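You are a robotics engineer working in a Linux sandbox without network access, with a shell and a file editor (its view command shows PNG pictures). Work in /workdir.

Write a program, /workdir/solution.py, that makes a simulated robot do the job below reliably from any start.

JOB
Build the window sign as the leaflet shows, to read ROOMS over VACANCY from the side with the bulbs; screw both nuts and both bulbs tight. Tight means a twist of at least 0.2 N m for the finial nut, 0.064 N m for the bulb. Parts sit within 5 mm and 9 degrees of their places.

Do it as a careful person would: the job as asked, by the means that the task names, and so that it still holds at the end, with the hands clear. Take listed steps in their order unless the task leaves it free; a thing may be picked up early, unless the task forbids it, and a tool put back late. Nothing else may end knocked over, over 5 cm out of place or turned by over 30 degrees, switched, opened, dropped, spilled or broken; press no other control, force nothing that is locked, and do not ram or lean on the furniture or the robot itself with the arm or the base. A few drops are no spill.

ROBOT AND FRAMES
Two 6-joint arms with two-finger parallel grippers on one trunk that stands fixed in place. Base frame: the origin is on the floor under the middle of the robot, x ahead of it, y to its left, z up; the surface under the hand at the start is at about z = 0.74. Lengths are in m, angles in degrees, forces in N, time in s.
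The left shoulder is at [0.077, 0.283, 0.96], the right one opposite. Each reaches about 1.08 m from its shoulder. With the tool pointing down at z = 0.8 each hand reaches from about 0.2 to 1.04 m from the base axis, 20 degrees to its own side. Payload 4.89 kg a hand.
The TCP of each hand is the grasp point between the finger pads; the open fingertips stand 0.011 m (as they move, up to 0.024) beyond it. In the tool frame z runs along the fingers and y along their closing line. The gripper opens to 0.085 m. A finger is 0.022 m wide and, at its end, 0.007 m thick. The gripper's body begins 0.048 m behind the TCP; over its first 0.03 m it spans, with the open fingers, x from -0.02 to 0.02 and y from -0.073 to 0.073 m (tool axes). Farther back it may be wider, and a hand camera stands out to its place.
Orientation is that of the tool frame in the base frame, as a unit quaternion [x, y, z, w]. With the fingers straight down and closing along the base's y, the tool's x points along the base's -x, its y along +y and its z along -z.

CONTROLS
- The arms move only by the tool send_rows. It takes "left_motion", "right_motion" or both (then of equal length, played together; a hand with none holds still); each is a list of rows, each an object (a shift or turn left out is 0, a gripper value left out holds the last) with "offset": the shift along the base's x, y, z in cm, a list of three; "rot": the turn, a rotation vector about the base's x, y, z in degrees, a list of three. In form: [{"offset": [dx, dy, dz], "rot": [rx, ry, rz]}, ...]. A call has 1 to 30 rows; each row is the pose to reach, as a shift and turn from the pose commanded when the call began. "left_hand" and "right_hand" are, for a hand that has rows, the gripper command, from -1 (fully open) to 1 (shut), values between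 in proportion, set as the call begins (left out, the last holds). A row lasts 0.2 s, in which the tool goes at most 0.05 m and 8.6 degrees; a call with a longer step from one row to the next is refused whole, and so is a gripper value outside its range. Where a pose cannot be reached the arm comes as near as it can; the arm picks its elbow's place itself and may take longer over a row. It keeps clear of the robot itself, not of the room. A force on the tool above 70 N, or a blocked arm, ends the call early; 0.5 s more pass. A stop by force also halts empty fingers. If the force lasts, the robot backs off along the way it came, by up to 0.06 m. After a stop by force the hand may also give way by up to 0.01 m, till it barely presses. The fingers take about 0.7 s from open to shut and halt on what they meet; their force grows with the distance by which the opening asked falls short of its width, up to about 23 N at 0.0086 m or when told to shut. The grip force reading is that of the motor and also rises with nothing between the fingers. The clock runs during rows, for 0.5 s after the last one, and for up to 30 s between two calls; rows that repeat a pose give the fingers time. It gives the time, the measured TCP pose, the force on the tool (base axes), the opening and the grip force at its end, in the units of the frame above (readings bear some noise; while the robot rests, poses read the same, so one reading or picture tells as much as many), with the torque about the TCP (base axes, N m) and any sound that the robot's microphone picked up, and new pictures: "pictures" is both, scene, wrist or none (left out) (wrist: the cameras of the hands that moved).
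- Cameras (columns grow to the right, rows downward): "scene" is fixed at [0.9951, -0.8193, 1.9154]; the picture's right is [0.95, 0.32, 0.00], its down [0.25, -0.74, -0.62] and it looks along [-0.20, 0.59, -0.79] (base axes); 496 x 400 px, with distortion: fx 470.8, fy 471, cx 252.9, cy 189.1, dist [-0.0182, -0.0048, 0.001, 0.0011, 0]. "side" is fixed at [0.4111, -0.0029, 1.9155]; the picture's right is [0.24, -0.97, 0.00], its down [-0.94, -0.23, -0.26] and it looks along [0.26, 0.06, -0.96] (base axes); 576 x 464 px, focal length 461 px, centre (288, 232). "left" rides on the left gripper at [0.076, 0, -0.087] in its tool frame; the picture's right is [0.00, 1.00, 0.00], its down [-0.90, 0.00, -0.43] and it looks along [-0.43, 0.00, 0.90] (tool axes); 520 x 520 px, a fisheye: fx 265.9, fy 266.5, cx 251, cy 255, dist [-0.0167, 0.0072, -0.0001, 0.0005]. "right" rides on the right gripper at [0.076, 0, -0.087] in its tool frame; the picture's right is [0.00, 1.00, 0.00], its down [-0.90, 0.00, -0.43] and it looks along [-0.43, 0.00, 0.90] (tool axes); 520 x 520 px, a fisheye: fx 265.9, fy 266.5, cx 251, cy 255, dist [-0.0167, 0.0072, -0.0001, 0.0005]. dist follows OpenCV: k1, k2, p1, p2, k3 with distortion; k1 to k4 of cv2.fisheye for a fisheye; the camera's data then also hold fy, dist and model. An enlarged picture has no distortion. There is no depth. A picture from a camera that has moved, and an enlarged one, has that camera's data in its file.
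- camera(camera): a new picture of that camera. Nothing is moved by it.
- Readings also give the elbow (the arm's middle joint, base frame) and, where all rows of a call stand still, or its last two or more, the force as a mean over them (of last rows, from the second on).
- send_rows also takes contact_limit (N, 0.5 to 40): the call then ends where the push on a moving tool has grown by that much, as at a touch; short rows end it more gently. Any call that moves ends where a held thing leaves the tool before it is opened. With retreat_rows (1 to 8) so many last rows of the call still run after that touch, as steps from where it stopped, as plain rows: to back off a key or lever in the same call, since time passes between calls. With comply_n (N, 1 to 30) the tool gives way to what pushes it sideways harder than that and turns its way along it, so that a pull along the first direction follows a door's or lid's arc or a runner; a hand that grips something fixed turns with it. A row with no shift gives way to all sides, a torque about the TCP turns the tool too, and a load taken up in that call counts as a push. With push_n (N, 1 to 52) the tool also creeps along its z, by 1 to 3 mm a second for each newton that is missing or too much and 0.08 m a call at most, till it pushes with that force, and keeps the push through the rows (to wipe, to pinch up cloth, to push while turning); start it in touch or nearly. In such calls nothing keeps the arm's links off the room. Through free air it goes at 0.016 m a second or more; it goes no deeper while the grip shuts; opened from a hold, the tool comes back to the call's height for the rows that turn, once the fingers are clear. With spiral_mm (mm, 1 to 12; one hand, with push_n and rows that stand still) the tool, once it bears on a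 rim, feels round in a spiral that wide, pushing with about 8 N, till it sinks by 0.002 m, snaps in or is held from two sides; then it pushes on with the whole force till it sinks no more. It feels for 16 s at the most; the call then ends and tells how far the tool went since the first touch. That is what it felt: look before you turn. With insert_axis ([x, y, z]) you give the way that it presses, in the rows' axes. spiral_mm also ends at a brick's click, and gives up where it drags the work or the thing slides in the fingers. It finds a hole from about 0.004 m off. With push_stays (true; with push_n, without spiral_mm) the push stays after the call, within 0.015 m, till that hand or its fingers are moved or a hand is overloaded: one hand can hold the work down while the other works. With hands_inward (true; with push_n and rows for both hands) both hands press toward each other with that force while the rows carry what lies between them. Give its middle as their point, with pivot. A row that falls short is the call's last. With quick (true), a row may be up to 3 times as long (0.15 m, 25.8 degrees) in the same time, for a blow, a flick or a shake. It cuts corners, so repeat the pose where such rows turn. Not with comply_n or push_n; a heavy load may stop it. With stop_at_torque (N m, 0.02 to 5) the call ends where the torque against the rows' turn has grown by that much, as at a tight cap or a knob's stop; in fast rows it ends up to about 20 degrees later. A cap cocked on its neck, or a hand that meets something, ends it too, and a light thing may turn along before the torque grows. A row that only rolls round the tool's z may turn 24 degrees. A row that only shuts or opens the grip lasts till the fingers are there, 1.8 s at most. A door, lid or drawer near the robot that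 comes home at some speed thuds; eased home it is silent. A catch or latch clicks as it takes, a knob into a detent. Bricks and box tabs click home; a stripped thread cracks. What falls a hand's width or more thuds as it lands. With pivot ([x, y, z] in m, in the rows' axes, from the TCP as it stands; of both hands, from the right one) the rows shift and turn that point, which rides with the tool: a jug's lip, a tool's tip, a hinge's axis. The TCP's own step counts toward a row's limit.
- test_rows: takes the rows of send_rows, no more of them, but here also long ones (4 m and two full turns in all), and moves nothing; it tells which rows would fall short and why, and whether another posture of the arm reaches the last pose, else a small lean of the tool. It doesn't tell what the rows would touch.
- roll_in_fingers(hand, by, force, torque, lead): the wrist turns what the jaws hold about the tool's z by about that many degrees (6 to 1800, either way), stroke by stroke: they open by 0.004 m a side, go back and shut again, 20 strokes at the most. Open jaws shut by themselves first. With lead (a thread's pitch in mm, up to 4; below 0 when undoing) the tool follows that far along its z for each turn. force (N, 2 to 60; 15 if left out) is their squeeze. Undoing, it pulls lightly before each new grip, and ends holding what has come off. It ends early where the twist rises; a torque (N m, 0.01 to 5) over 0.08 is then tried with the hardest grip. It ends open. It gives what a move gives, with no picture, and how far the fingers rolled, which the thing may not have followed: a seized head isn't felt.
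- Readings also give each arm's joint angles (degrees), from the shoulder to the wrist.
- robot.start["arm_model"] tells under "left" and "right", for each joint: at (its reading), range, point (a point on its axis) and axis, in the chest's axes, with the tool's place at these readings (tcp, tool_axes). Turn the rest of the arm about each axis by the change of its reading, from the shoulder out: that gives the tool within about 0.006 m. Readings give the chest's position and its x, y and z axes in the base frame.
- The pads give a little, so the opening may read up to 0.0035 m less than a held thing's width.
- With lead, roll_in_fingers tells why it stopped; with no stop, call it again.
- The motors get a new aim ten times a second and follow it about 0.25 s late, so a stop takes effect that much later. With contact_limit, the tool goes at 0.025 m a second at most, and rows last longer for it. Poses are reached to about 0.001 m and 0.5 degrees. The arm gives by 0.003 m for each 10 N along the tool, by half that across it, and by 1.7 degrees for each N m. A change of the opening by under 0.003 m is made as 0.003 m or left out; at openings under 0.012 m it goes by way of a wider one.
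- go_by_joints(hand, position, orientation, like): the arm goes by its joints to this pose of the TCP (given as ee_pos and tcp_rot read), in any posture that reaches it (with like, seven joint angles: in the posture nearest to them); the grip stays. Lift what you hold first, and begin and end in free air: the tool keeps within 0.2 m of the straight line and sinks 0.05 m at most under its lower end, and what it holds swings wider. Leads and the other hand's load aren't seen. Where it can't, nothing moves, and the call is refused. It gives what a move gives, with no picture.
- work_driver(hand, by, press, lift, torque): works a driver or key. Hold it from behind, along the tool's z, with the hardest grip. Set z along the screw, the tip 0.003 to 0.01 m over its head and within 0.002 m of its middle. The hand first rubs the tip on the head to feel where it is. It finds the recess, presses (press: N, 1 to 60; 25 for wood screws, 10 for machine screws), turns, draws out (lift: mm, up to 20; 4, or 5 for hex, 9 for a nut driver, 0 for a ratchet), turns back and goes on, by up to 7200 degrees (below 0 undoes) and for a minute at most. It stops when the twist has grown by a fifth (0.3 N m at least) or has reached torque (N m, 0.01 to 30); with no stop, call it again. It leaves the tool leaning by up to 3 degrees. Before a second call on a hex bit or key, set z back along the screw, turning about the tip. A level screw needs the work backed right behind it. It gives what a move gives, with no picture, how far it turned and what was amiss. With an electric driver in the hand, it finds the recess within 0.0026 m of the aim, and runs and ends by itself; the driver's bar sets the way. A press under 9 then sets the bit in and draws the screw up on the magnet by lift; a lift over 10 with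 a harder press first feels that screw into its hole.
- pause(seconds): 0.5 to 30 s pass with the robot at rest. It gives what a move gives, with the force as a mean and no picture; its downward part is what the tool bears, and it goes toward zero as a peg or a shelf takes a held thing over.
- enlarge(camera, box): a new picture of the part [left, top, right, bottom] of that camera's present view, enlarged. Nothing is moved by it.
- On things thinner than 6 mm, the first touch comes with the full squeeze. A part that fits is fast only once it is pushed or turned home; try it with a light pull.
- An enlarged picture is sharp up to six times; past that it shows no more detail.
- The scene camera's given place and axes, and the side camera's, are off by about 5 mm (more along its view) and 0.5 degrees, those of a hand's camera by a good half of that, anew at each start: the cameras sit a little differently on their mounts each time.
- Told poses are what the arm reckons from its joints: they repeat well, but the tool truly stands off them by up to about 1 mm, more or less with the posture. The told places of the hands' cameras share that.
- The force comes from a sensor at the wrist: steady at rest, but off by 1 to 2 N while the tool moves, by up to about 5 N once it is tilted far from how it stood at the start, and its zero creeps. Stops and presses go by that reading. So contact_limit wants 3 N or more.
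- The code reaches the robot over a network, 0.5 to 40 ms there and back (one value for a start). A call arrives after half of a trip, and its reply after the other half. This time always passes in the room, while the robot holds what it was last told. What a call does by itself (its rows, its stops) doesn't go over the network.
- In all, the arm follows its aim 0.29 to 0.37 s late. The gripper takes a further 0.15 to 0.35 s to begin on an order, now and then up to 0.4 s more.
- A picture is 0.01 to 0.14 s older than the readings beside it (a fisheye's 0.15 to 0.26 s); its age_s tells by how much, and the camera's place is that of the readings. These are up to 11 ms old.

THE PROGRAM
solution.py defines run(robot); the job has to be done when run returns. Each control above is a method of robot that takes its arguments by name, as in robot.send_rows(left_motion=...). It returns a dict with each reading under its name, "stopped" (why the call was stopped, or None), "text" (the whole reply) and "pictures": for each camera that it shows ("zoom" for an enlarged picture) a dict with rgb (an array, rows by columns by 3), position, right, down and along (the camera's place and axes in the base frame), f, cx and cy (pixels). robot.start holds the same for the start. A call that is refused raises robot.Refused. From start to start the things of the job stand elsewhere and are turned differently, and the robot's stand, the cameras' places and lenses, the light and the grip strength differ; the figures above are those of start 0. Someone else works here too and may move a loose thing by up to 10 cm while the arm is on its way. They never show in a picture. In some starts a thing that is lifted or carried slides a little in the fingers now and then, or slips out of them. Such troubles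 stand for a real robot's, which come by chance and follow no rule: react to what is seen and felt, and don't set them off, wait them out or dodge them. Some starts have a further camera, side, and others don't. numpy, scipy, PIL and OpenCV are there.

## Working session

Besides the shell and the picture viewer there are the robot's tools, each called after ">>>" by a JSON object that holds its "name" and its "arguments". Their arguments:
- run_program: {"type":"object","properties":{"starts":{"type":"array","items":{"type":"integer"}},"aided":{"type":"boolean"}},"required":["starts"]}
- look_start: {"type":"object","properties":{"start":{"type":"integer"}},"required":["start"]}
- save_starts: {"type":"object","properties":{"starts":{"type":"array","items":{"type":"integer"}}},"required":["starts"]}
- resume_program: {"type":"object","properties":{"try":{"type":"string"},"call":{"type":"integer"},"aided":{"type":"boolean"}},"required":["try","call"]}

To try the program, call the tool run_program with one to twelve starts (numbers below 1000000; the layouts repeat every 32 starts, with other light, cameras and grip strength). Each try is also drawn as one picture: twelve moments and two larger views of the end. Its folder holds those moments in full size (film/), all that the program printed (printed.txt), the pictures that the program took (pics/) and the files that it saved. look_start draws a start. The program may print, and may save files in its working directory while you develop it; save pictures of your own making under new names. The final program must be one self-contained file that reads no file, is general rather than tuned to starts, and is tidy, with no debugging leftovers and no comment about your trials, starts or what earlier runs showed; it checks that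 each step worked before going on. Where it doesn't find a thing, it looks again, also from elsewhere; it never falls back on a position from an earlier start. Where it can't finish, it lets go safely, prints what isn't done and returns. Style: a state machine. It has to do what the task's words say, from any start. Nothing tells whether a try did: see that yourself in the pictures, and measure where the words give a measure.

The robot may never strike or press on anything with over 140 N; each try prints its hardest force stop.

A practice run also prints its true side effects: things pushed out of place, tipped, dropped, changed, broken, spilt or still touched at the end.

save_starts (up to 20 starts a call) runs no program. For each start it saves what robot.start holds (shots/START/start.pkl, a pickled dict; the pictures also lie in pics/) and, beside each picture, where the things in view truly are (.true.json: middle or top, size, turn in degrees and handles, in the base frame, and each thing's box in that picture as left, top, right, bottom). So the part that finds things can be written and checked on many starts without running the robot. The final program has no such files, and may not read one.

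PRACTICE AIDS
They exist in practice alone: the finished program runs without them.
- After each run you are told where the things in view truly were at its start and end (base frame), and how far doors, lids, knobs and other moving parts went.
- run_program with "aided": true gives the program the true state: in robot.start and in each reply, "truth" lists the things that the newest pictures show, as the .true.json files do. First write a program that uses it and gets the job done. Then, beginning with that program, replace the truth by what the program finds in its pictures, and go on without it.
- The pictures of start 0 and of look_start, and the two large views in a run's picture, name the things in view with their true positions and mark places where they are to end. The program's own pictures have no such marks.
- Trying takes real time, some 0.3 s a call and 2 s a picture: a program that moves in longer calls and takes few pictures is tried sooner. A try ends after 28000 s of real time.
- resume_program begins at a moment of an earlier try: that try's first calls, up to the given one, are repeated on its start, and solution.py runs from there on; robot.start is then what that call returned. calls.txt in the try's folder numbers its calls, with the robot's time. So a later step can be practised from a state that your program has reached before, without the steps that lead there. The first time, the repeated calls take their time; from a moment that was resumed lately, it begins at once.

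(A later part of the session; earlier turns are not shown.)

View /tmp/a.png

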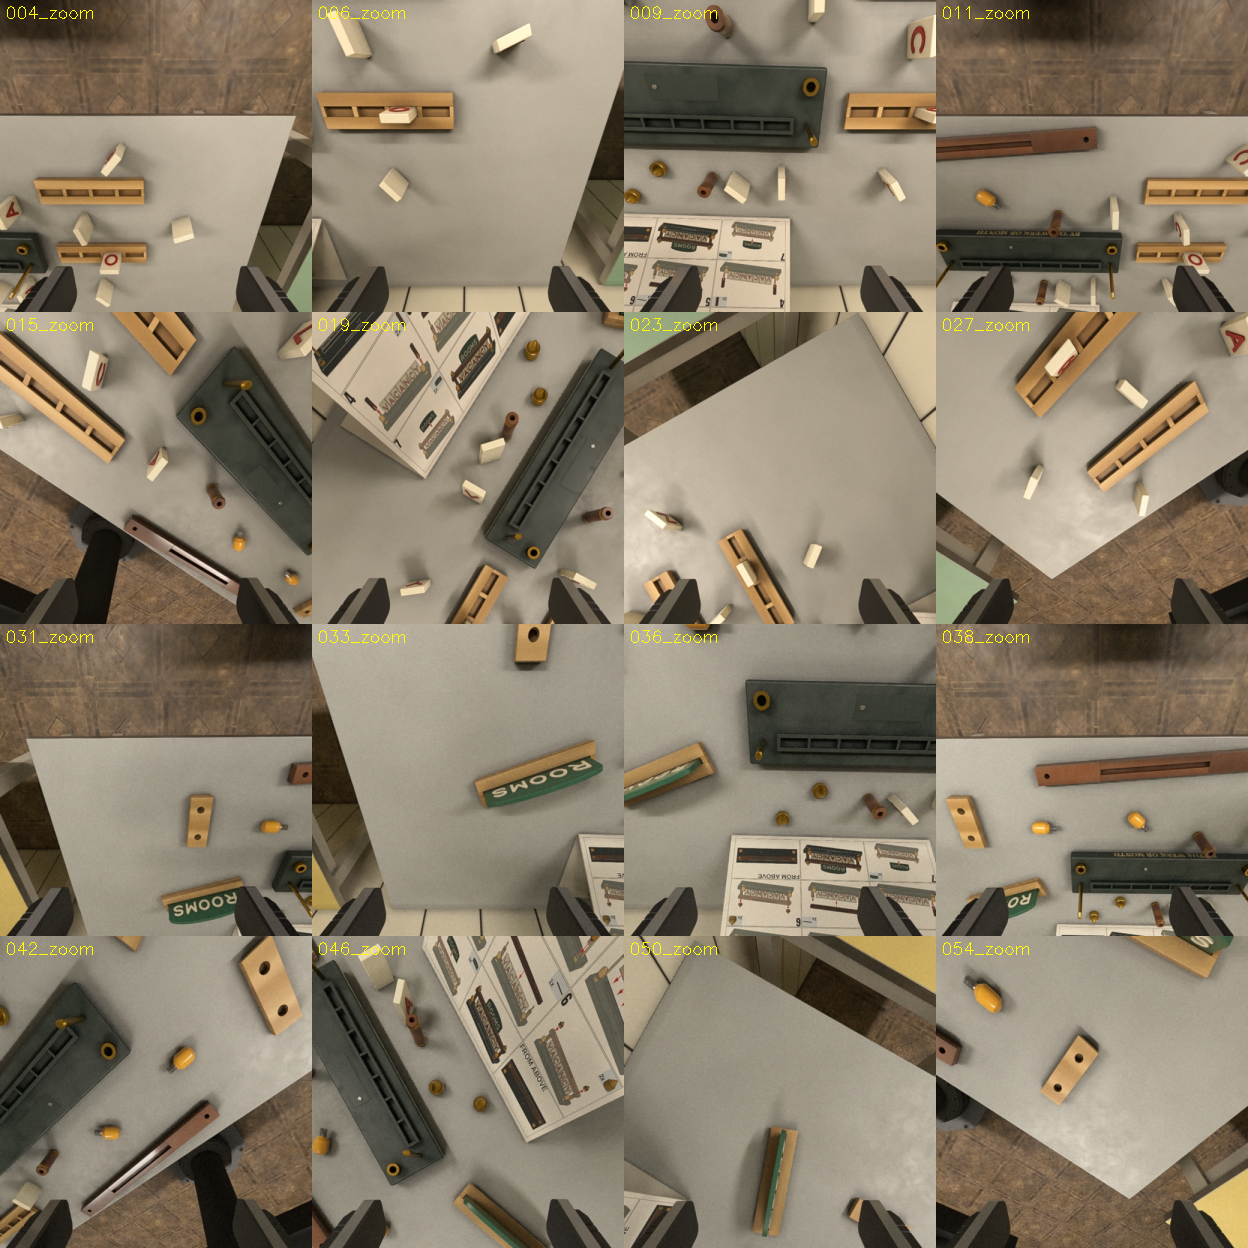

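```bash
cd /workdir; ls; ls src dev; cat src/a_geometry.py src/b_shapes.py
```

```text
dev
dv.py
pics
runs
sheet.py
shots
solution.py
src
start0
tr.py
zs.py
dev:
base.py
dims.py
e1.py
e10.py
e11.py
e12.py
e2.py
e3.py
e4.py
e5.py
e6.py
e7.py
e8.py
e9.py
lib.py
m1.py
m2.py
m3.py
m4.py
m5.py
m6.py

src:
a_geometry.py
b_shapes.py
c_fit.py
e_motion.py
f_space.py
"""Build the ROOMS / VACANCY window sign in the order of its leaflet.

Lengths are in millimetres and angles in degrees; poses are 4 x 4 matrices in the base frame.
Every thing is located by fitting a model of its edges to pictures of the hand cameras.
"""
import functools
import itertools

import cv2
import numpy as np
from scipy import ndimage
from scipy.spatial import cKDTree
from scipy.spatial.transform import Rotation

TABLE = 740.0
X, Y, Z = np.eye(3)


# ---------------------------------------------------------------- geometry

def turn(vector):
    return Rotation.from_rotvec(np.asarray(vector, float), degrees=True).as_matrix()


def turn_of(matrix):
    return Rotation.from_matrix(matrix[:3, :3]).as_rotvec(degrees=True)


def frame(at=(0, 0, 0), rot=None):
    pose = np.eye(4)
    pose[:3, 3] = at
    if rot is not None:
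        pose[:3, :3] = rot
    return pose


def shifted(pose, by):
    return frame(pose[:3, 3] + by, pose[:3, :3])


def inverse(pose):
    return frame(-pose[:3, :3].T @ pose[:3, 3], pose[:3, :3].T)


def carry(pose, points):
    return np.asarray(points, float) @ pose[:3, :3].T + pose[:3, 3]


def length(vectors):
    return np.linalg.norm(vectors, axis=-1)


def unit(vectors):
    return vectors / np.maximum(length(vectors), 1e-9)[..., None]


def dot(a, b):
    return np.einsum('...i,...i->...', a, b)


def angle(a, b):
    return np.degrees(np.arccos(np.clip(dot(unit(a), unit(b)), -1, 1)))


def heading(vector):
    return np.degrees(np.arctan2(vector[1], vector[0]))


def swing(a, b):
    """The rotation vector of the shortest turn that takes direction a to direction b."""
    return unit(np.cross(a, b)) * angle(a, b)


def grid(*axes):
    return np.stack(np.meshgrid(*axes, indexing='ij'), -1).reshape(-1, len(axes)).astype(float)


class Solids:
    """Boxes and cylinders, one a row: middle (3), half sizes (3), round (1), axes (9)."""

    def __init__(self, rows):
        self.rows = np.asarray(rows, float).reshape(-1, 16)
        self.middle, self.half = self.rows[:, :3], self.rows[:, 3:6]
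        self.round, self.axes = self.rows[:, 6] > 0, self.rows[:, 7:].reshape(-1, 3, 3)

    @staticmethod
    def row(low, high, is_round=False):
        low, high = np.minimum(low, high), np.maximum(low, high)
        return np.r_[(low + high) / 2, (high - low) / 2, is_round, np.eye(3).ravel()]

    @staticmethod
    def join(many):
        return Solids(np.vstack([np.zeros((0, 16))] + [one.rows for one in many]))

    def moved(self, pose):
        axes = (pose[:3, :3] @ self.axes).reshape(-1, 9)
        return Solids(np.c_[carry(pose, self.middle), self.half, self.round, axes])

    def grown(self, by):
        return Solids(np.c_[self.middle, np.maximum(self.half + by, 0.01), self.rows[:, 6:]])

    def corners(self):
        """Points that span the solids: eight a box and sixteen a cylinder."""
        square = grid((-1, 1), (-1, 1), (-1, 1))
        ring = np.array([(np.cos(k * np.pi / 4), np.sin(k * np.pi / 4), z) for k in range(8) for z in (-1, 1)])
        return np.vstack([middle + ((ring if is_round else square) * half) @ axes.T for middle, half, is_round, axes
                          in zip(self.middle, self.half, self.round, self.axes)])

    def local(self, points):
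        return (points[None] - self.middle[:, None]) @ self.axes

    def gaps(self, points):
        """Signed distances, solids by points."""
        local = self.local(points)
        over = np.abs(local) - self.half[:, None]
        over[self.round, :, 0] = length(local[self.round, :, :2]) - self.half[self.round, :1]
        over[self.round, :, 1] = -1e6
        return length(np.maximum(over, 0)) + np.minimum(over.max(-1), 0)

    def near(self, point, within):
        return Solids(self.rows[self.gaps(np.asarray(point, float)[None])[:, 0] < within])

    def distance(self, points):
        return self.gaps(points).min(0) if len(self.rows) else np.full(len(points), 1e6)

    def hide(self, points, eye):
        """Which points have a solid between them and the eye."""
        if not len(self.rows) or not len(points):
            return np.zeros(len(points), bool)
        start = self.local(eye[None])
        way = self.local(points) - start + 1e-9
        one, two = (-self.half[:, None] - start) / way, (self.half[:, None] - start) / way
        enter, leave = np.minimum(one, two), np.maximum(one, two)
        flat_start, flat_way = start[self.round, :, :2], way[self.round, :, :2]
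        a, b = dot(flat_way, flat_way), (flat_start * flat_way).sum(-1)
        square = b * b - a * (dot(flat_start, flat_start) - self.half[self.round, :1] ** 2)
        root = np.sign(square) * np.sqrt(np.abs(square))
        enter[self.round, :, 0], leave[self.round, :, 0] = (-b - root) / a, (-b + root) / a
        enter, leave = enter.max(-1), leave.min(-1)
        return ((enter < leave) & (enter < 1) & (leave > 0)).any(0)


# ---------------------------------------------------------------- models of the things

class Shape:
    """A rigid model: solids, edges, turned surfaces and coloured spots of its skin."""

    def __init__(self, colour):
        self.colour = colour
        self.blocks, self.lines, self.turned, self.spots = [], [], [], []

    def line(self, points, one, two, radius=0.0, weight=1.0):
        """An edge through the points, between faces with these normals, rounded by the radius."""
        along = unit(np.gradient(points, axis=0))
        columns = [points, along, one + 0 * points, two + 0 * points, np.tile([radius, weight], (len(points), 1))]
        self.lines.append(np.hstack(columns))

    def straight(self, start, end, one, two=None, radius=0.0, weight=1.0):
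        start, end = np.asarray(start, float), np.asarray(end, float)
        count = max(int(length(end - start)), 4)
        share = (np.arange(count)[:, None] + 1) / (count + 1)
        self.line(start + share * (end - start), one, one if two is None else two, radius, weight)

    def box(self, low, high, radius=0.0, weight=1.0, paint=True):
        low, high = np.array(low, float), np.array(high, float)
        self.blocks.append(Solids.row(low, high))
        middle, half = (low + high) / 2, (high - low) / 2 - radius
        for axis in range(3):
            along, first, second = np.roll(np.eye(3), -axis, 0)
            for one, two in itertools.product((first, -first), (second, -second)):
                centre = middle + (one + two) * half
                if weight:
                    self.straight(centre - along * half, centre + along * half, one, two, radius, weight)
            steps = [np.linspace(-1, 1, 2 * int(size / 8) + 3)[1::2] for size in 2 * half]
            for side in (-1, 1):
                steps[axis] = [side]
                self.paint(middle + grid(*steps) * (half + radius), along * side, self.colour if paint else None)

    def paint(self, points, normals, colour):
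        self.spots.append((points, normals + 0 * points, colour))

    def opening(self, x, y, z, weight=1.0):
        """The rim of a rectangular hollow in a top face."""
        corners = [(x[0], y[0], z), (x[1], y[0], z), (x[1], y[1], z), (x[0], y[1], z)]
        for start, end in zip(corners, corners[1:] + corners[:1]):
            self.straight(start, end, Z, weight=weight)

    @staticmethod
    def spokes(radius, spacing=1.0):
        turns = np.linspace(0, 2 * np.pi, max(int(2 * np.pi * radius / spacing), 6), endpoint=False)
        return np.c_[np.cos(turns), np.sin(turns), 0 * turns]

    def hole(self, centre, radius, normal=Z, weight=2.0):
        self.line(np.array(centre, float) + radius * self.spokes(radius, 0.5), normal, normal, weight=weight)

    def lathe(self, profile, at=(0, 0), rims=(), colour=None, weight=1.0):
        """A turned body from its (radius, height) profile, bottom up; rims lists its sharp corners."""
        profile, foot = np.array(profile, float), np.r_[at, 0.0]
        steps = np.diff(profile, axis=0)
        normals = np.vstack([(0, -1), unit(np.c_[steps[:, 1], -steps[:, 0]]), (0, 1)])
        for (radius, height), step, normal in zip(profile, steps, normals[1:]):
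            if step[1] > 0:
                count = max(int(length(step) / 0.7), 2)
                along = (radius, height) + (np.arange(count)[:, None] + 0.5) / count * step
                self.turned.append(np.c_[along, np.tile(np.r_[normal, unit(step), at, weight], (count, 1))])
                slices = int(abs(step[0]) / 2) + 1
                for k in range(slices):
                    (r0, z0), (r1, z1) = (radius, height) + np.array([[k], [k + 1]]) / slices * step
                    inner = min(r0, r1)
                    self.blocks.append(Solids.row(foot + (-inner, -inner, z0), foot + (inner, inner, z1), True))
            count = int(length(step) / 5) + 1
            for r, z in (radius, height) + (np.arange(count)[:, None] + 0.5) / count * step:
                out = self.spokes(r, 5)
                self.paint(foot + r * out + z * Z, normal[0] * out + normal[1] * Z, colour or self.colour)
        for index in rims:
            (radius, height), below, above = profile[index], normals[index], normals[index + 1]
            out = self.spokes(radius, 0.7)
            self.line(foot + radius * out + height * Z, below[0] * out + below[1] * Z,
                      above[0] * out + above[1] * Z, weight=weight)

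    def finish(self):
        self.solids = Solids(self.blocks)
        self.edges = np.vstack(self.lines)
        self.sides = np.vstack([np.zeros((0, 9))] + self.turned)
        self.skin = np.vstack([points for points, _, _ in self.spots])
        self.skin_normals = np.vstack([normals for _, normals, _ in self.spots])
        self.skin_colours = np.concatenate([[str(colour)] * len(points) for points, _, colour in self.spots])
        self.hull = np.vstack([self.edges[::4, :3], self.skin])
        low, high = self.hull.min(0), self.hull.max(0)
        self.middle, self.radius = (low + high) / 2, length(high - low) / 2
        return self

    def outline(self, eye):
        """The edges as seen from the eye: points, directions, weights and outward normals on the silhouette."""
        points, along, one, two = (self.edges[:, k:k + 3] for k in (0, 3, 6, 9))
        radius, weight = self.edges[:, 12], self.edges[:, 13]
        sight, inner = unit(eye - points), self.solids.grown(-0.4)
        shows_one, shows_two = dot(one, sight) > 0.03, dot(two, sight) > 0.03
        limb = shows_one != shows_two
        across = unit(np.cross(along, sight))
        across *= np.sign(dot(across, one + two))[:, None]
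        points = points + radius[:, None] * np.where(limb[:, None], across, unit(one + two))
        weight = weight * np.where(limb | (dot(one, two) > 0.999), 1.0, 0.3 * (dot(one, two) < 0.9))
        seen = shows_one | shows_two
        seen[seen] = ~inner.hide((points + 0.4 * radius[:, None] * (one + two))[seen], eye)
        parts = [(points[seen], along[seen], weight[seen], (across * limb[:, None])[seen])]
        r, z, nr, nz, tr, tz, cx, cy, weight = self.sides.T
        cosine = (r - nz * (eye[2] - z) / nr) / np.maximum(np.hypot(eye[0] - cx, eye[1] - cy), 1e-6)
        for side in (-1, 1):
            bearing = np.arctan2(eye[1] - cy, eye[0] - cx) + side * np.arccos(np.clip(cosine, -1, 1))
            c, s = np.cos(bearing), np.sin(bearing)
            points = np.c_[cx + r * c, cy + r * s, z]
            seen = (np.abs(cosine) < 0.97) & ~inner.hide(points, eye)
            parts.append((points[seen], np.c_[tr * c, tr * s, tz][seen], weight[seen], np.c_[nr * c, nr * s, nz][seen]))
        return [np.concatenate(column) for column in zip(*parts)]


FOOT_TOP, POCKET_TOP, SOCKET_TOP, POST_TOP = 28.0, 37.3, 42.0, 126.0
END, POST_Y, SOCKET_Y, POCKET_PITCH = 182.0, 20.0, -32.0, 45.0
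TILE_HEIGHT, PILLAR_HEIGHT, RAIL_HEIGHT = 64.0, 66.0, 20.0


def foot_shape():
    shape = Shape('dark')
    shape.box((-204.8, -54.8, 0.8), (204.8, 54.8, FOOT_TOP), radius=4.0, weight=0.4)
    shape.box((-160.9, POST_Y - 11.9, FOOT_TOP - 5), (160.9, POST_Y + 11.9, POCKET_TOP), weight=0.3)
    for x in POCKET_PITCH * np.arange(-3, 4):
        shape.opening((x - 20.6, x + 20.6), (POST_Y - 6.6, POST_Y + 6.6), POCKET_TOP, 0.5)
    for x in (-END, END):
        shape.lathe([(10.9, FOOT_TOP), (10.9, SOCKET_TOP - 0.6), (10.3, SOCKET_TOP)], (x, SOCKET_Y), (1,), 'brass')
        shape.hole((x, SOCKET_Y, SOCKET_TOP), 6.45)
        shape.lathe([(3.9, FOOT_TOP), (3.9, POST_TOP - 1.5), (2.95, POST_TOP)], (x, POST_Y), (1, 2), 'brass')
    return shape.finish()


def tile_shape():
    shape = Shape('cream')
    shape.box((-20, -6, 0), (20, 6, TILE_HEIGHT), radius=1.5)
    return shape.finish()


def bulb_shape():
    shape = Shape('orange')
    shape.lathe([(5.8, 0), (5.8, 14.8)], rims=(0,), colour='steel', weight=0.4)
    shape.lathe([(6.4, 14.8), (12.5, 21.4), (12.5, 39.4), (10.4, 45.4), (4, 49.4)], rims=(1, 3, 4))
    return shape.finish()


def nut_shape():
    shape = Shape('brass')
    shape.lathe([(13.45, 0), (13.45, 13.8), (12.65, 14.7), (10.05, 14.7), (8.7, 20), (1.9, 28.6)], rims=(0, 1, 3, 5))
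    return shape.finish()


def pillar_shape():
    shape = Shape('brown')
    shape.lathe([(9.85, 0), (10.45, 0.6), (10.45, PILLAR_HEIGHT - 0.6), (9.85, PILLAR_HEIGHT)], rims=(1, 2))
    for z in (5.9, PILLAR_HEIGHT - 7.3):
        shape.lathe([(11.45, z), (11.45, z + 1.4)], rims=(0, 1), colour='brass')
    shape.hole((0, 0, PILLAR_HEIGHT), 4.6)
    shape.hole((0, 0, 0), 4.6, -Z)
    return shape.finish()


def rail_shape():
    shape = Shape('brown')
    shape.box((-199.9, -16, 0), (199.9, 16, RAIL_HEIGHT))
    shape.opening((-90.7, 90.7), (-4.6, 4.6), RAIL_HEIGHT)
    for x in (-END, END):
        shape.hole((x, 0, RAIL_HEIGHT), 4.8)
        shape.hole((x, 0, 0), 4.8, -Z)
    return shape.finish()


def board_shape():
    shape = Shape('green')
    arc = np.linspace(0, np.pi, 17)
    corners = [(-89.4, 0), (89.4, 0)] + list(zip(89.4 * np.cos(arc), 54.6 + 21.45 * np.sin(arc)))
    corners = [np.array([x, 0, z]) for x, z in corners]
    for before, start, end in zip(np.roll(corners, 1, 0), corners, np.roll(corners, -1, 0)):
        outward = unit(np.cross(Y, end - start))
        shape.straight(start - 3.4 * Y, start + 3.4 * Y, outward, unit(np.cross(Y, start - before)), 0.55, 4.0)
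        for face in (-Y, Y):
            shape.straight(start + 3.4 * face, end + 3.4 * face, face, outward, 0.55)
    for x, height in ((90, 54.6), (70, 68), (35, 74.4)):
        shape.box((-x, -4, 0), (x, 4, height), weight=0)
    return shape.finish()


def block_shape(half_long, half_wide, pockets=(), holes=()):
    """A wooden holder."""
    shape = Shape('wood')
    shape.box((-half_long, -half_wide, 0), (half_long, half_wide, 16))
    for x, along, across in pockets:
        shape.opening((x - along, x + along), (-across, across), 16, 0.5)
    for x in holes:
        shape.hole((x, 0, 16), 7, weight=0.5)
    return shape.finish()


def leaflet_shape():
    """A leaning sheet on its easel, told by its darkest drawings."""
    shape = Shape('paper')
    sheet = frame((0, 0, 5), turn(-30 * X))
    corners = list(carry(sheet, [(-210, 0, 0), (210, 0, 0), (210, 0, 297), (-210, 0, 297)]))
    facing = -sheet[:3, 1]
    for start, end in zip(corners, corners[1:] + corners[:1]):
        shape.straight(start, end, facing)
    for x, z, colour in (((80, 190), (32, 52), 'dark'), ((-40, 40), (24, 32), 'dark'), ((-170, -95), (198, 204), 'dark'),
                         ((80, 190), (2, 18), 'paper'), ((80, 190), (64, 74), 'paper'), ((-160, -110), (225, 255), 'paper'),
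                         ((20, 200), (272, 290), 'paper')):
        shape.paint(carry(sheet, grid(np.arange(*x, 6.0), [0], np.arange(*z, 6.0))), facing, colour)
    shape.paint(carry(sheet, grid(np.arange(-210, 211, 15.0), [0], np.linspace(0, 297, 21))), facing, None)
    shape.paint(grid([-210, 210], np.arange(0, 200, 15.0), np.arange(0, 60, 15.0)), facing, None)
    shape.blocks = list(Solids(Solids.row((-210, 0.5, 0), (210, 120, 297))).moved(sheet).rows)
    return shape.finish()


SHAPES = {'foot': foot_shape(), 'tile': tile_shape(), 'bulb': bulb_shape(), 'nut': nut_shape(),
          'pillar': pillar_shape(), 'rail': rail_shape(), 'board': board_shape(), 'leaflet': leaflet_shape(),
          'rack': block_shape(104.5, 25, [(x, 23, 7.5) for x in (-76, -25.3, 25.3, 76)]),
          'stand': block_shape(99.7, 25, [(0, 91.9, 5.5)]), 'holder': block_shape(54.8, 20, holes=(-30, 30))}


def tip_reach(width):
    """How far the fingertips stand beyond the TCP at this opening."""
    return np.sqrt(57.1 ** 2 - (width / 2 - 5.4) ** 2) - 32.4


@functools.cache
def hand_solids(width):
    """Fingers, links, body, camera and wrist in the tool frame; the first two are the pads."""
    tip, gap = tip_reach(width), width / 2
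    sided = [((-11, gap, tip - 37.5), (11, gap + 7, tip)),
             ((-8, gap + 7, tip - 40), (8, gap + 14.5, tip - 6.5)),
             ((-16, gap + 0.5, tip - 56), (16, gap + 30, tip - 37.5)),
             ((-19.5, min(gap, 10), -96), (19.5, 66 + width / 12, tip - 56 - (85 - width) / 6)),
             ((-19.5, gap + 0.5, -70), (19.5, gap + 42 - width / 7, tip - 50))]
    rows = [Solids.row(np.multiply(low, (1, side, 1)), np.multiply(high, (1, side, 1)))
            for low, high in sided for side in (-1, 1)]
    rows += [Solids.row((-19, -41, -105), (19, 41, -48)), Solids.row((-55, -14, -121), (-30, 14, -82)),
             Solids.row((-41, -41, -312), (41, 41, -100), True), Solids.row((35, -15, -124), (98, 15, -81))]
    return Solids(rows)
```

```bash
cd /workdir; cat src/c_fit.py src/e_motion.py src/f_space.py
```

```text
# ---------------------------------------------------------------- pictures and edge fitting

CAMERA_LEAN = 25.5
CAMERA = frame((76.5, 0, -87), turn(-CAMERA_LEAN * Y) @ turn(90 * Z))


class View:
    """An enlarged picture of a hand camera, which is a pinhole picture."""

    def __init__(self, picture, mount, width):
        self.rgb = np.asarray(picture['rgb'], np.float32)
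        self.focal, self.centre = picture['f'], np.array([picture['cx'], picture['cy']]) - 0.5
        axes = Rotation.from_matrix(np.c_[picture['right'], picture['down'], picture['along']]).as_matrix()
        self.tool = frame(np.array(picture['position']) * 1000, axes) @ inverse(CAMERA)
        self.hand = Solids(hand_solids(round(width)).rows[:-1]).moved(self.tool).grown(1.0)
        self.place(mount)
        red, green, blue = self.rgb.transpose(2, 0, 1)
        self.tones = cv2.GaussianBlur(np.dstack([self.rgb.mean(2), 1.5 * (red - green), 1.5 * (blue - green)]),
                                      (0, 0), 0.7)
        self.size = np.array(self.rgb.shape[1::-1])
        self.grain = 0.7 * np.median(length(self.tones[::4, 2:] - self.tones[::4, :-2])) + 0.2

    def place(self, mount):
        self.pose = self.tool @ mount
        self.eye = self.pose[:3, 3]

    def depth(self, points):
        return (points - self.eye) @ self.pose[:3, 2]

    def project(self, points):
        local = (points - self.eye) @ self.pose[:3, :3]
        return local[..., :2] / np.maximum(local[..., 2:], 1.0) * self.focal + self.centre

    def inside(self, pixels, margin=3):
        return ((pixels >= margin) & (pixels < self.size - 1 - margin)).all(-1)

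    def sees(self, points, others=None, margin=3):
        seen = self.inside(self.project(points), margin)
        cover = self.hand if others is None else Solids.join([self.hand, others])
        seen[seen] = ~cover.hide(points[seen], self.eye)
        return seen

    def scale(self, point):
        """Pixels to a millimetre at this point."""
        return self.focal / max(self.depth(point), 20.0)

    @staticmethod
    def sample(image, pixels):
        flat = np.clip(pixels, -1, 4000).astype(np.float32).reshape(-1, 2)
        padded = np.pad(flat, ((0, 256 - len(flat) % 256), (0, 0))).reshape(-1, 256, 2)
        values = cv2.remap(image, padded, None, cv2.INTER_LINEAR, borderMode=cv2.BORDER_REPLICATE)
        return values.reshape((-1,) + image.shape[2:])[:len(flat)].reshape(pixels.shape[:-1] + image.shape[2:])

    def find_edges(self, pixels, normals, reach):
        """The offset along each normal of the best step in tone, and that step's size over the grain."""
        steps = np.arange(-int(reach) - 2, int(reach) + 3, 1.0)
        sideways = np.array([-1.5, 0, 1.5])[:, None, None, None] * (normals[:, ::-1] * (1, -1))[:, None]
        profile = self.sample(self.tones, pixels[:, None] + steps[:, None] * normals[:, None] + sideways).mean(0)
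        slope = length(profile[:, 2:] - profile[:, :-2]) / self.grain
        before, here, after = slope[:, :-2], slope[:, 1:-1], slope[:, 2:]
        merit = np.sqrt(here) * np.exp(-0.7 * (steps[2:-2] / reach) ** 2) * (here >= before) * (here >= after)
        pick = np.arange(len(pixels)), merit.argmax(1)
        bend = np.minimum(before[pick] - 2 * here[pick] + after[pick], -1e-6)
        offset = steps[2:-2][pick[1]] + np.clip(0.5 * (before[pick] - after[pick]) / bend, -0.5, 0.5)
        return offset, here[pick] * (merit[pick] > 0)


class Trace:
    """Where the edges of a model lie in one picture, against where its pose puts them."""

    def __init__(self, shape, pose, view, others, reach):
        points, along, weight, outward = shape.outline(carry(inverse(pose), view.eye))
        scale = view.scale(carry(pose, shape.middle))
        points, along = carry(pose, points), along @ pose[:3, :3].T
        keep = np.flatnonzero(view.inside(view.project(points)))
        keep = keep[::max(int(2.5 / scale), len(keep) // 500 + 1)]
        keep = keep[view.sees(points[keep], others)]
        self.view, self.points, self.weight = view, points[keep], weight[keep]
        self.limb = length(outward[keep]) > 0
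        self.pixels = view.project(self.points)
        self.normals = unit(view.project(self.points + 0.1 * along[keep]) - self.pixels)[:, ::-1] * (1, -1)
        self.reach = max(reach * scale, 2.5)
        self.offset, contrast = view.find_edges(self.pixels, self.normals, self.reach)
        self.found = np.clip((contrast - 2.0) / 2.0, 0, 1)
        self.pull = np.stack([dot(view.project(self.points + 0.1 * axis) - self.pixels, self.normals) / 0.1
                              for axis in (X, Y, Z)], -1)
        self.slack = max(1.2, 0.3 * scale)

    def motion(self, about):
        """Pixels along each normal for a shift (mm) and a turn (degrees) of the model about a point."""
        return np.c_[self.pull, np.radians(np.cross(self.points - about, self.pull))]

    def trust(self, misfit):
        return self.weight * self.found / (1 + (misfit / (0.25 * self.reach)) ** 2) ** 2 / (4 * self.slack ** 2)

    def agreement(self):
        """The weight of the edges that lie where they should, and of all."""
        weight = self.weight * np.where(self.limb, 1.0, 0.5)
        return np.array([(weight * self.found * (np.abs(self.offset) < self.slack)).sum(), weight.sum()])


def solve_step(rows, traces, stiffness, drift):
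    """One robust least-squares step against the traces, with springs toward the first guess."""
    step = np.zeros(len(drift))
    for round_ in range(4):
        matrix, target = stiffness.copy(), -stiffness @ drift
        for motion, trace in zip(rows, traces):
            trust = trace.trust((trace.offset - motion @ step) * (1 if round_ else 0.4))
            matrix += motion.T @ (trust[:, None] * motion)
            target += motion.T @ (trust * trace.offset)
        step = np.linalg.solve(matrix, target)
    return step


def nudged(pose, step, about):
    return frame(about + step[:3]) @ frame(rot=turn(step[3:])) @ frame(-about) @ pose


RESTING = (30, 30, 0.2, 0.02, 0.02, 30)
FREE = (10, 10, 10, 10, 10, 10)


def fit(shape, guess, views, others=None, give=RESTING, reaches=(3, 2, 1.2, 0.7, 0.5), axes=np.eye(3)):
    """The pose whose edges match the views best, and the share of edges that match.

    give is how far the pose is expected to be off the guess, as shifts along and turns about the axes.
    """
    basis = np.kron(np.eye(2), axes)
    stiffness = basis @ np.diag(np.array(give, float) ** -2) @ basis.T
    pose = guess
    for reach in reaches:
        middle = carry(pose, shape.middle)
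        traces = [Trace(shape, pose, view, others, reach) for view in views]
        drift = np.r_[middle - carry(guess, shape.middle), turn_of(pose @ inverse(guess))]
        pose = nudged(pose, solve_step([trace.motion(middle) for trace in traces], traces, stiffness, drift), middle)
    return pose, match(shape, pose, views, others)


def match(shape, pose, views, others=None):
    good, total = sum((Trace(shape, pose, view, others, 0.5).agreement() for view in views), np.zeros(2))
    return good / (total + 3)


def fit_mount(foot, mount, views, others):
    """The camera's true place on its hand and the foot's pose, from views of the foot from all round."""
    shape = SHAPES['foot']
    stiffness = np.diag(np.array([30, 30, 0.05, 0.01, 0.01, 10, 4, 4, 4, 0.5, 0.5, 0.5]) ** -2.0)
    for reach in (6, 5, 4, 3, 2, 1.5, 1, 0.7, 0.5, 0.5):
        traces = [Trace(shape, foot, view, others, reach) for view in views]
        rows = [np.c_[trace.motion(foot[:3, 3]), -trace.motion(view.eye) @ np.kron(np.eye(2), view.tool[:3, :3])]
                for trace, view in zip(traces, views)]
        drift = np.r_[np.zeros(6), mount[:3, 3] - CAMERA[:3, 3], turn_of(mount @ inverse(CAMERA))]
        step = solve_step(rows, traces, stiffness, drift)
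        foot, mount = nudged(foot, step[:6], foot[:3, 3]), nudged(mount, step[6:], mount[:3, 3])
        for view in views:
            view.place(mount)
    return foot, mount, match(shape, foot, views, others)


# ---------------------------------------------------------------- the arms

DOWN = np.diag([-1.0, 1.0, -1.0])
UPPER_ARM, FOREARM, WRIST_OFFSET, WRIST_LINK, TOOL_LENGTH = 425.0, 392.0, 134.0, 100.0, 242.0
OPEN = 85.0


def tool_rotation(yaw, lean=(0, 0, 0)):
    return turn(lean) @ turn(yaw * Z) @ DOWN


def yaw_and_lean(pose):
    lean = swing(-Z, pose[:3, 2])
    return heading((turn(-lean) @ pose[:3, :3] @ DOWN)[:, 0]), lean


class Arm:
    """One arm with its gripper and camera; readings is shared by both and holds the newest reply."""

    def __init__(self, robot, name, readings):
        self.robot, self.name, self.readings = robot, name, readings
        self.side = 1 if name == 'left' else -1
        self.shoulder = 1000 * np.add(readings['chest position'], robot.start['arm_model'][name]['point'][0])
        self.lens = robot.start['pictures'][name]
        self.mount = CAMERA
        self.aim = self.pose
        self.load, self.grasp = None, None

    def reading(self, key):
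        return np.array(self.readings[f'{self.name}_{key}'], float)

    @property
    def pose(self):
        return frame(1000 * self.reading('ee_pos'), Rotation.from_quat(self.reading('tcp_rot')).as_matrix())

    @property
    def width(self):
        return 1000 * float(self.reading('gripper_width'))

    @property
    def body(self):
        """The hand with what it holds, in the tool frame."""
        load = [self.load.shape.solids.moved(self.grasp)] if self.load else []
        return Solids.join([hand_solids(round(self.width))] + load)

    def solve(self, pose):
        """The elbow's bend, the wrist's roll and the arm's joints as points; None if out of reach."""
        wrist = pose[:3, 3] - TOOL_LENGTH * pose[:3, 2] - self.shoulder
        span = np.hypot(wrist[0], wrist[1])
        if span < 260:
            return None
        bearing = np.arctan2(wrist[1], wrist[0]) + np.arcsin(self.side * WRIST_OFFSET / span)
        out, across = np.array([np.cos(bearing), np.sin(bearing), 0]), np.array([-np.sin(bearing), np.cos(bearing), 0])
        local = np.array([out, across, Z]) @ pose[:3, :3] @ DOWN
        pitch, roll = np.arctan2(local[0, 2], local[2, 2]), np.degrees(np.arctan2(local[1, 0], local[1, 1]))
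        inner = wrist - WRIST_LINK * (np.cos(pitch) * out - np.sin(pitch) * Z)
        forearm_end = inner + self.side * WRIST_OFFSET * across
        cosine = (forearm_end @ forearm_end - UPPER_ARM ** 2 - FOREARM ** 2) / (2 * UPPER_ARM * FOREARM)
        if not -0.85 < cosine < 0.98 or abs(local[1, 2]) > 0.94 or abs(pitch) > 1.5 or abs(roll) > 170:
            return None
        bend = np.arccos(cosine)
        rise = np.arctan2(forearm_end @ out, forearm_end[2]) - np.arctan2(FOREARM * np.sin(bend), UPPER_ARM + FOREARM * cosine)
        elbow = UPPER_ARM * (np.sin(rise) * out + np.cos(rise) * Z)
        return np.degrees(bend), roll, self.shoulder + np.array([wrist, inner, forearm_end, elbow])

    def straight(self, start, goal, step=40.0, sweep=8.0):
        """Poses along a straight line, with the wrist turning the way that its joint allows."""
        (yaw, lean), (goal_yaw, goal_lean) = yaw_and_lean(start), yaw_and_lean(goal)
        change = (goal_yaw - yaw + 180) % 360 - 180
        ends = self.solve(start), self.solve(goal)
        if None not in ends:
            bearings = [heading(joints[2] - self.shoulder) + roll for _, roll, joints in ends]
            change += 360 * round((bearings[1] - bearings[0] - change) / 360)
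        way = goal[:3, 3] - start[:3, 3]
        count = int(max(length(way) / step, (abs(change) + length(goal_lean - lean)) / sweep)) + 1
        return [frame(start[:3, 3] + way * share, tool_rotation(yaw + change * share, lean + (goal_lean - lean) * share))
                for share in np.arange(1, count + 1) / count]

    def call(self, control, **arguments):
        reply = getattr(self.robot, control)(**arguments)
        self.readings.update(reply)
        return reply

    def follow(self, poses, width=None, **options):
        """Send the poses as rows; gives the reason if the arm was stopped on the way."""
        if width is not None:
            options[f'{self.name}_hand'] = float(np.clip(1 - 2 * width / OPEN, -1, 1))
        for first in range(0, len(poses), 20):
            part = poses[first:first + 20]
            options[f'{self.name}_motion'] = [{'offset': ((pose[:3, 3] - self.aim[:3, 3]) / 10).tolist(),
                                               'rot': turn_of(pose @ inverse(self.aim)).tolist()} for pose in part]
            stopped = self.call('send_rows', **options)['stopped']
            self.aim = part[-1]
            if stopped or 'push_n' in options or length(self.aim[:3, 3] - self.pose[:3, 3]) > 3:
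                self.aim = self.pose
            if stopped:
                return stopped
        return None

    def move(self, goal, step=40.0, rest=0, **options):
        return self.follow(self.straight(self.aim, goal, step) + [goal] * rest, **options)

    def grip(self, width, rows=5):
        return self.follow([self.aim] * rows, width)

    def look(self, points, margin=6.0):
        """An enlarged picture that holds the points with a margin round them."""
        camera = self.pose @ self.mount
        local = carry(inverse(camera), np.reshape(points, (-1, 3)))
        off_axis = np.radians(np.minimum(angle(local, Z), 42))
        pixels = unit(local[:, :2]) * off_axis[:, None] * self.lens['f'] + (self.lens['cx'], self.lens['cy'])
        low, high = pixels.min(0), pixels.max(0)
        half = np.clip((high - low).max() / 2 + margin * self.lens['f'] / length(local).mean(), 43, 170)
        size = np.array(self.lens['rgb'].shape[1::-1])
        centre = np.clip((low + high) / 2, half + 40, size - half - 40)
        box = [int(edge) for edge in np.r_[centre - half, centre + half]]
        return View(self.robot.enlarge(camera=self.name, box=box)['pictures']['zoom'], self.mount, self.width)

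    def watching(self, point, distance, yaw, slant, lead=12.0):
        """The tool pose whose camera sees the point from a distance, slanted off the vertical toward a heading."""
        rotation = turn(yaw * Z) @ turn((CAMERA_LEAN - lead - slant) * Y) @ DOWN
        sight = turn(yaw * Z) @ turn(-slant * Y) @ -Z
        return frame(point - distance * sight - rotation @ CAMERA[:3, 3], rotation)


# ---------------------------------------------------------------- room to move

AMPLE = 30.0
ABOVE_LOOSE_THINGS = TABLE + 100.0
SHELF = Solids(Solids.row((900, -2000, 1330), (2000, 2000, 2000)))


class Setback(Exception):
    """A step did not go as planned."""


class Thing:
    """Something on the table; seat is its pose on the foot once it has been fitted there."""

    def __init__(self, kind, pose):
        self.kind, self.shape, self.pose = kind, SHAPES[kind], pose
        self.letter, self.seat = None, None

    @property
    def solids(self):
        return self.shape.solids.moved(self.pose)

    @property
    def hull(self):
        return carry(self.pose, self.shape.hull)

    @property
    def middle(self):
        return carry(self.pose, self.shape.middle)


class Space:
    """The room that these things, the table, the wall and the shelf leave to an arm."""

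    def __init__(self, things, floor=ABOVE_LOOSE_THINGS):
        self.floor = floor
        self.solids = Solids.join([thing.solids for thing in things])
        self.points = np.vstack([np.zeros((1, 3))] + [thing.hull for thing in things])
        self.tree = cKDTree(self.points)
        self.wall = max([1130.0] + [thing.middle[0] + 60 for thing in things])

    def gap(self, body, pose):
        """The distance from the things to these solids, which ride on the pose."""
        low, high = body.corners.min(0) - AMPLE, body.corners.max(0) + AMPLE
        local = carry(inverse(pose), self.points)
        near = local[((local > low) & (local < high)).all(1)]
        if not len(near):
            return AMPLE
        around = self.solids.near(carry(pose, (low + high) / 2), length(high - low) / 2)
        return min(body.distance(near).min(), around.distance(carry(pose, body.corners)).min(), AMPLE)

    def room(self, arm, tool, body, floor=TABLE):
        """The least distance of the arm and of the body that rides on its tool; below zero out of reach."""
        posture = arm.solve(tool)
        if posture is None:
            return -AMPLE
        joints, corners = posture[2], carry(tool, body.corners)
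        links = np.vstack([np.linspace(a, b, 6) for a, b in zip(joints, joints[1:])])
        clear = min(links[:, 2].min() - TABLE, SHELF.distance(links).min(), self.tree.query(links)[0].min()) - 65
        clear = min(clear, corners[:, 2].min() - floor, self.wall - corners[:, 0].max())
        return clear if clear < 0 else min(clear, self.gap(body, tool))

    def route(self, arm, goal):
        """Poses that lead to the goal: straight if that is free, else up, across and down."""
        body, start = arm.body, arm.aim
        needed = min(self.room(arm, start, body), self.room(arm, goal, body), 8.0) - 2.0

        def lifted(pose, floor, inward):
            pose = shifted(pose, max(floor - carry(pose, body.corners)[:, 2].min(), 0) * Z)
            return shifted(pose, inward * unit((arm.shoulder - pose[:3, 3]) * (1, 1, 0)))

        def free(one, two, floor, margin):
            return all(self.room(arm, pose, body, floor) > margin for pose in arm.straight(one, two, 20.0))

        for inward, extra in itertools.product((0, 40, 120, 250), (20, 50, 90, 140, 200)):
            ups = [lifted(pose, self.floor + 20, 0) for pose in (start, goal)]
            ups = [up if arm.solve(up) else pose for up, pose in zip(ups, (start, goal))]
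            one, two = (lifted(up, self.floor + extra, inward) for up in ups)
            stops = [start, ups[0], one, two, ups[1], goal]
            legs = list(zip(stops, stops[1:]))
            if free(one, two, self.floor - 15, 15.0) and all(free(*leg, TABLE, needed) for leg in legs[:2] + legs[3:]):
                return [pose for a, b in legs if not np.allclose(a, b) for pose in arm.straight(a, b)]
        return None

    def viewpoints(self, arm, points, toward, distance):
        """Tool poses that show the points, best first: the camera lies from them nearest to a direction."""
        centre, now = points.mean(0), yaw_and_lean(arm.aim)[0]
        probes = points[::len(points) // 24 + 1]
        options = []
        for yaw, slant, scale in grid(np.arange(0, 360, 20), (-36, -24, -12, 0, 12, 24, 36, 48, 60), (1.0, 0.8, 1.2)):
            pose = arm.watching(centre, distance * scale, yaw, slant)
            eye, posture = carry(pose, CAMERA[:3, 3]), arm.solve(pose)
            if posture is not None and posture[0] > 20 and abs(posture[1]) < 160:
                cost = (angle(eye - centre, toward) + 0.15 * angle(pose[:3, 2], -Z) + 40 * abs(scale - 1)
                        + 0.02 * abs((yaw - now + 180) % 360 - 180))
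                options.append((cost, eye, pose))
        options.sort(key=lambda option: option[0])
        cover = Solids(self.solids.rows[self.solids.gaps(probes).mean(1) > 0])
        chosen = []
        for cost, eye, pose in options:
            if len(chosen) >= 3 and cost > sorted(score for score, _ in chosen)[2]:
                break
            if self.room(arm, pose, arm.body, self.floor - 15) > 20:
                chosen.append((cost + 100 * cover.hide(probes, eye).mean(), pose))
        return sorted(chosen, key=lambda option: option[0])[:3]
```

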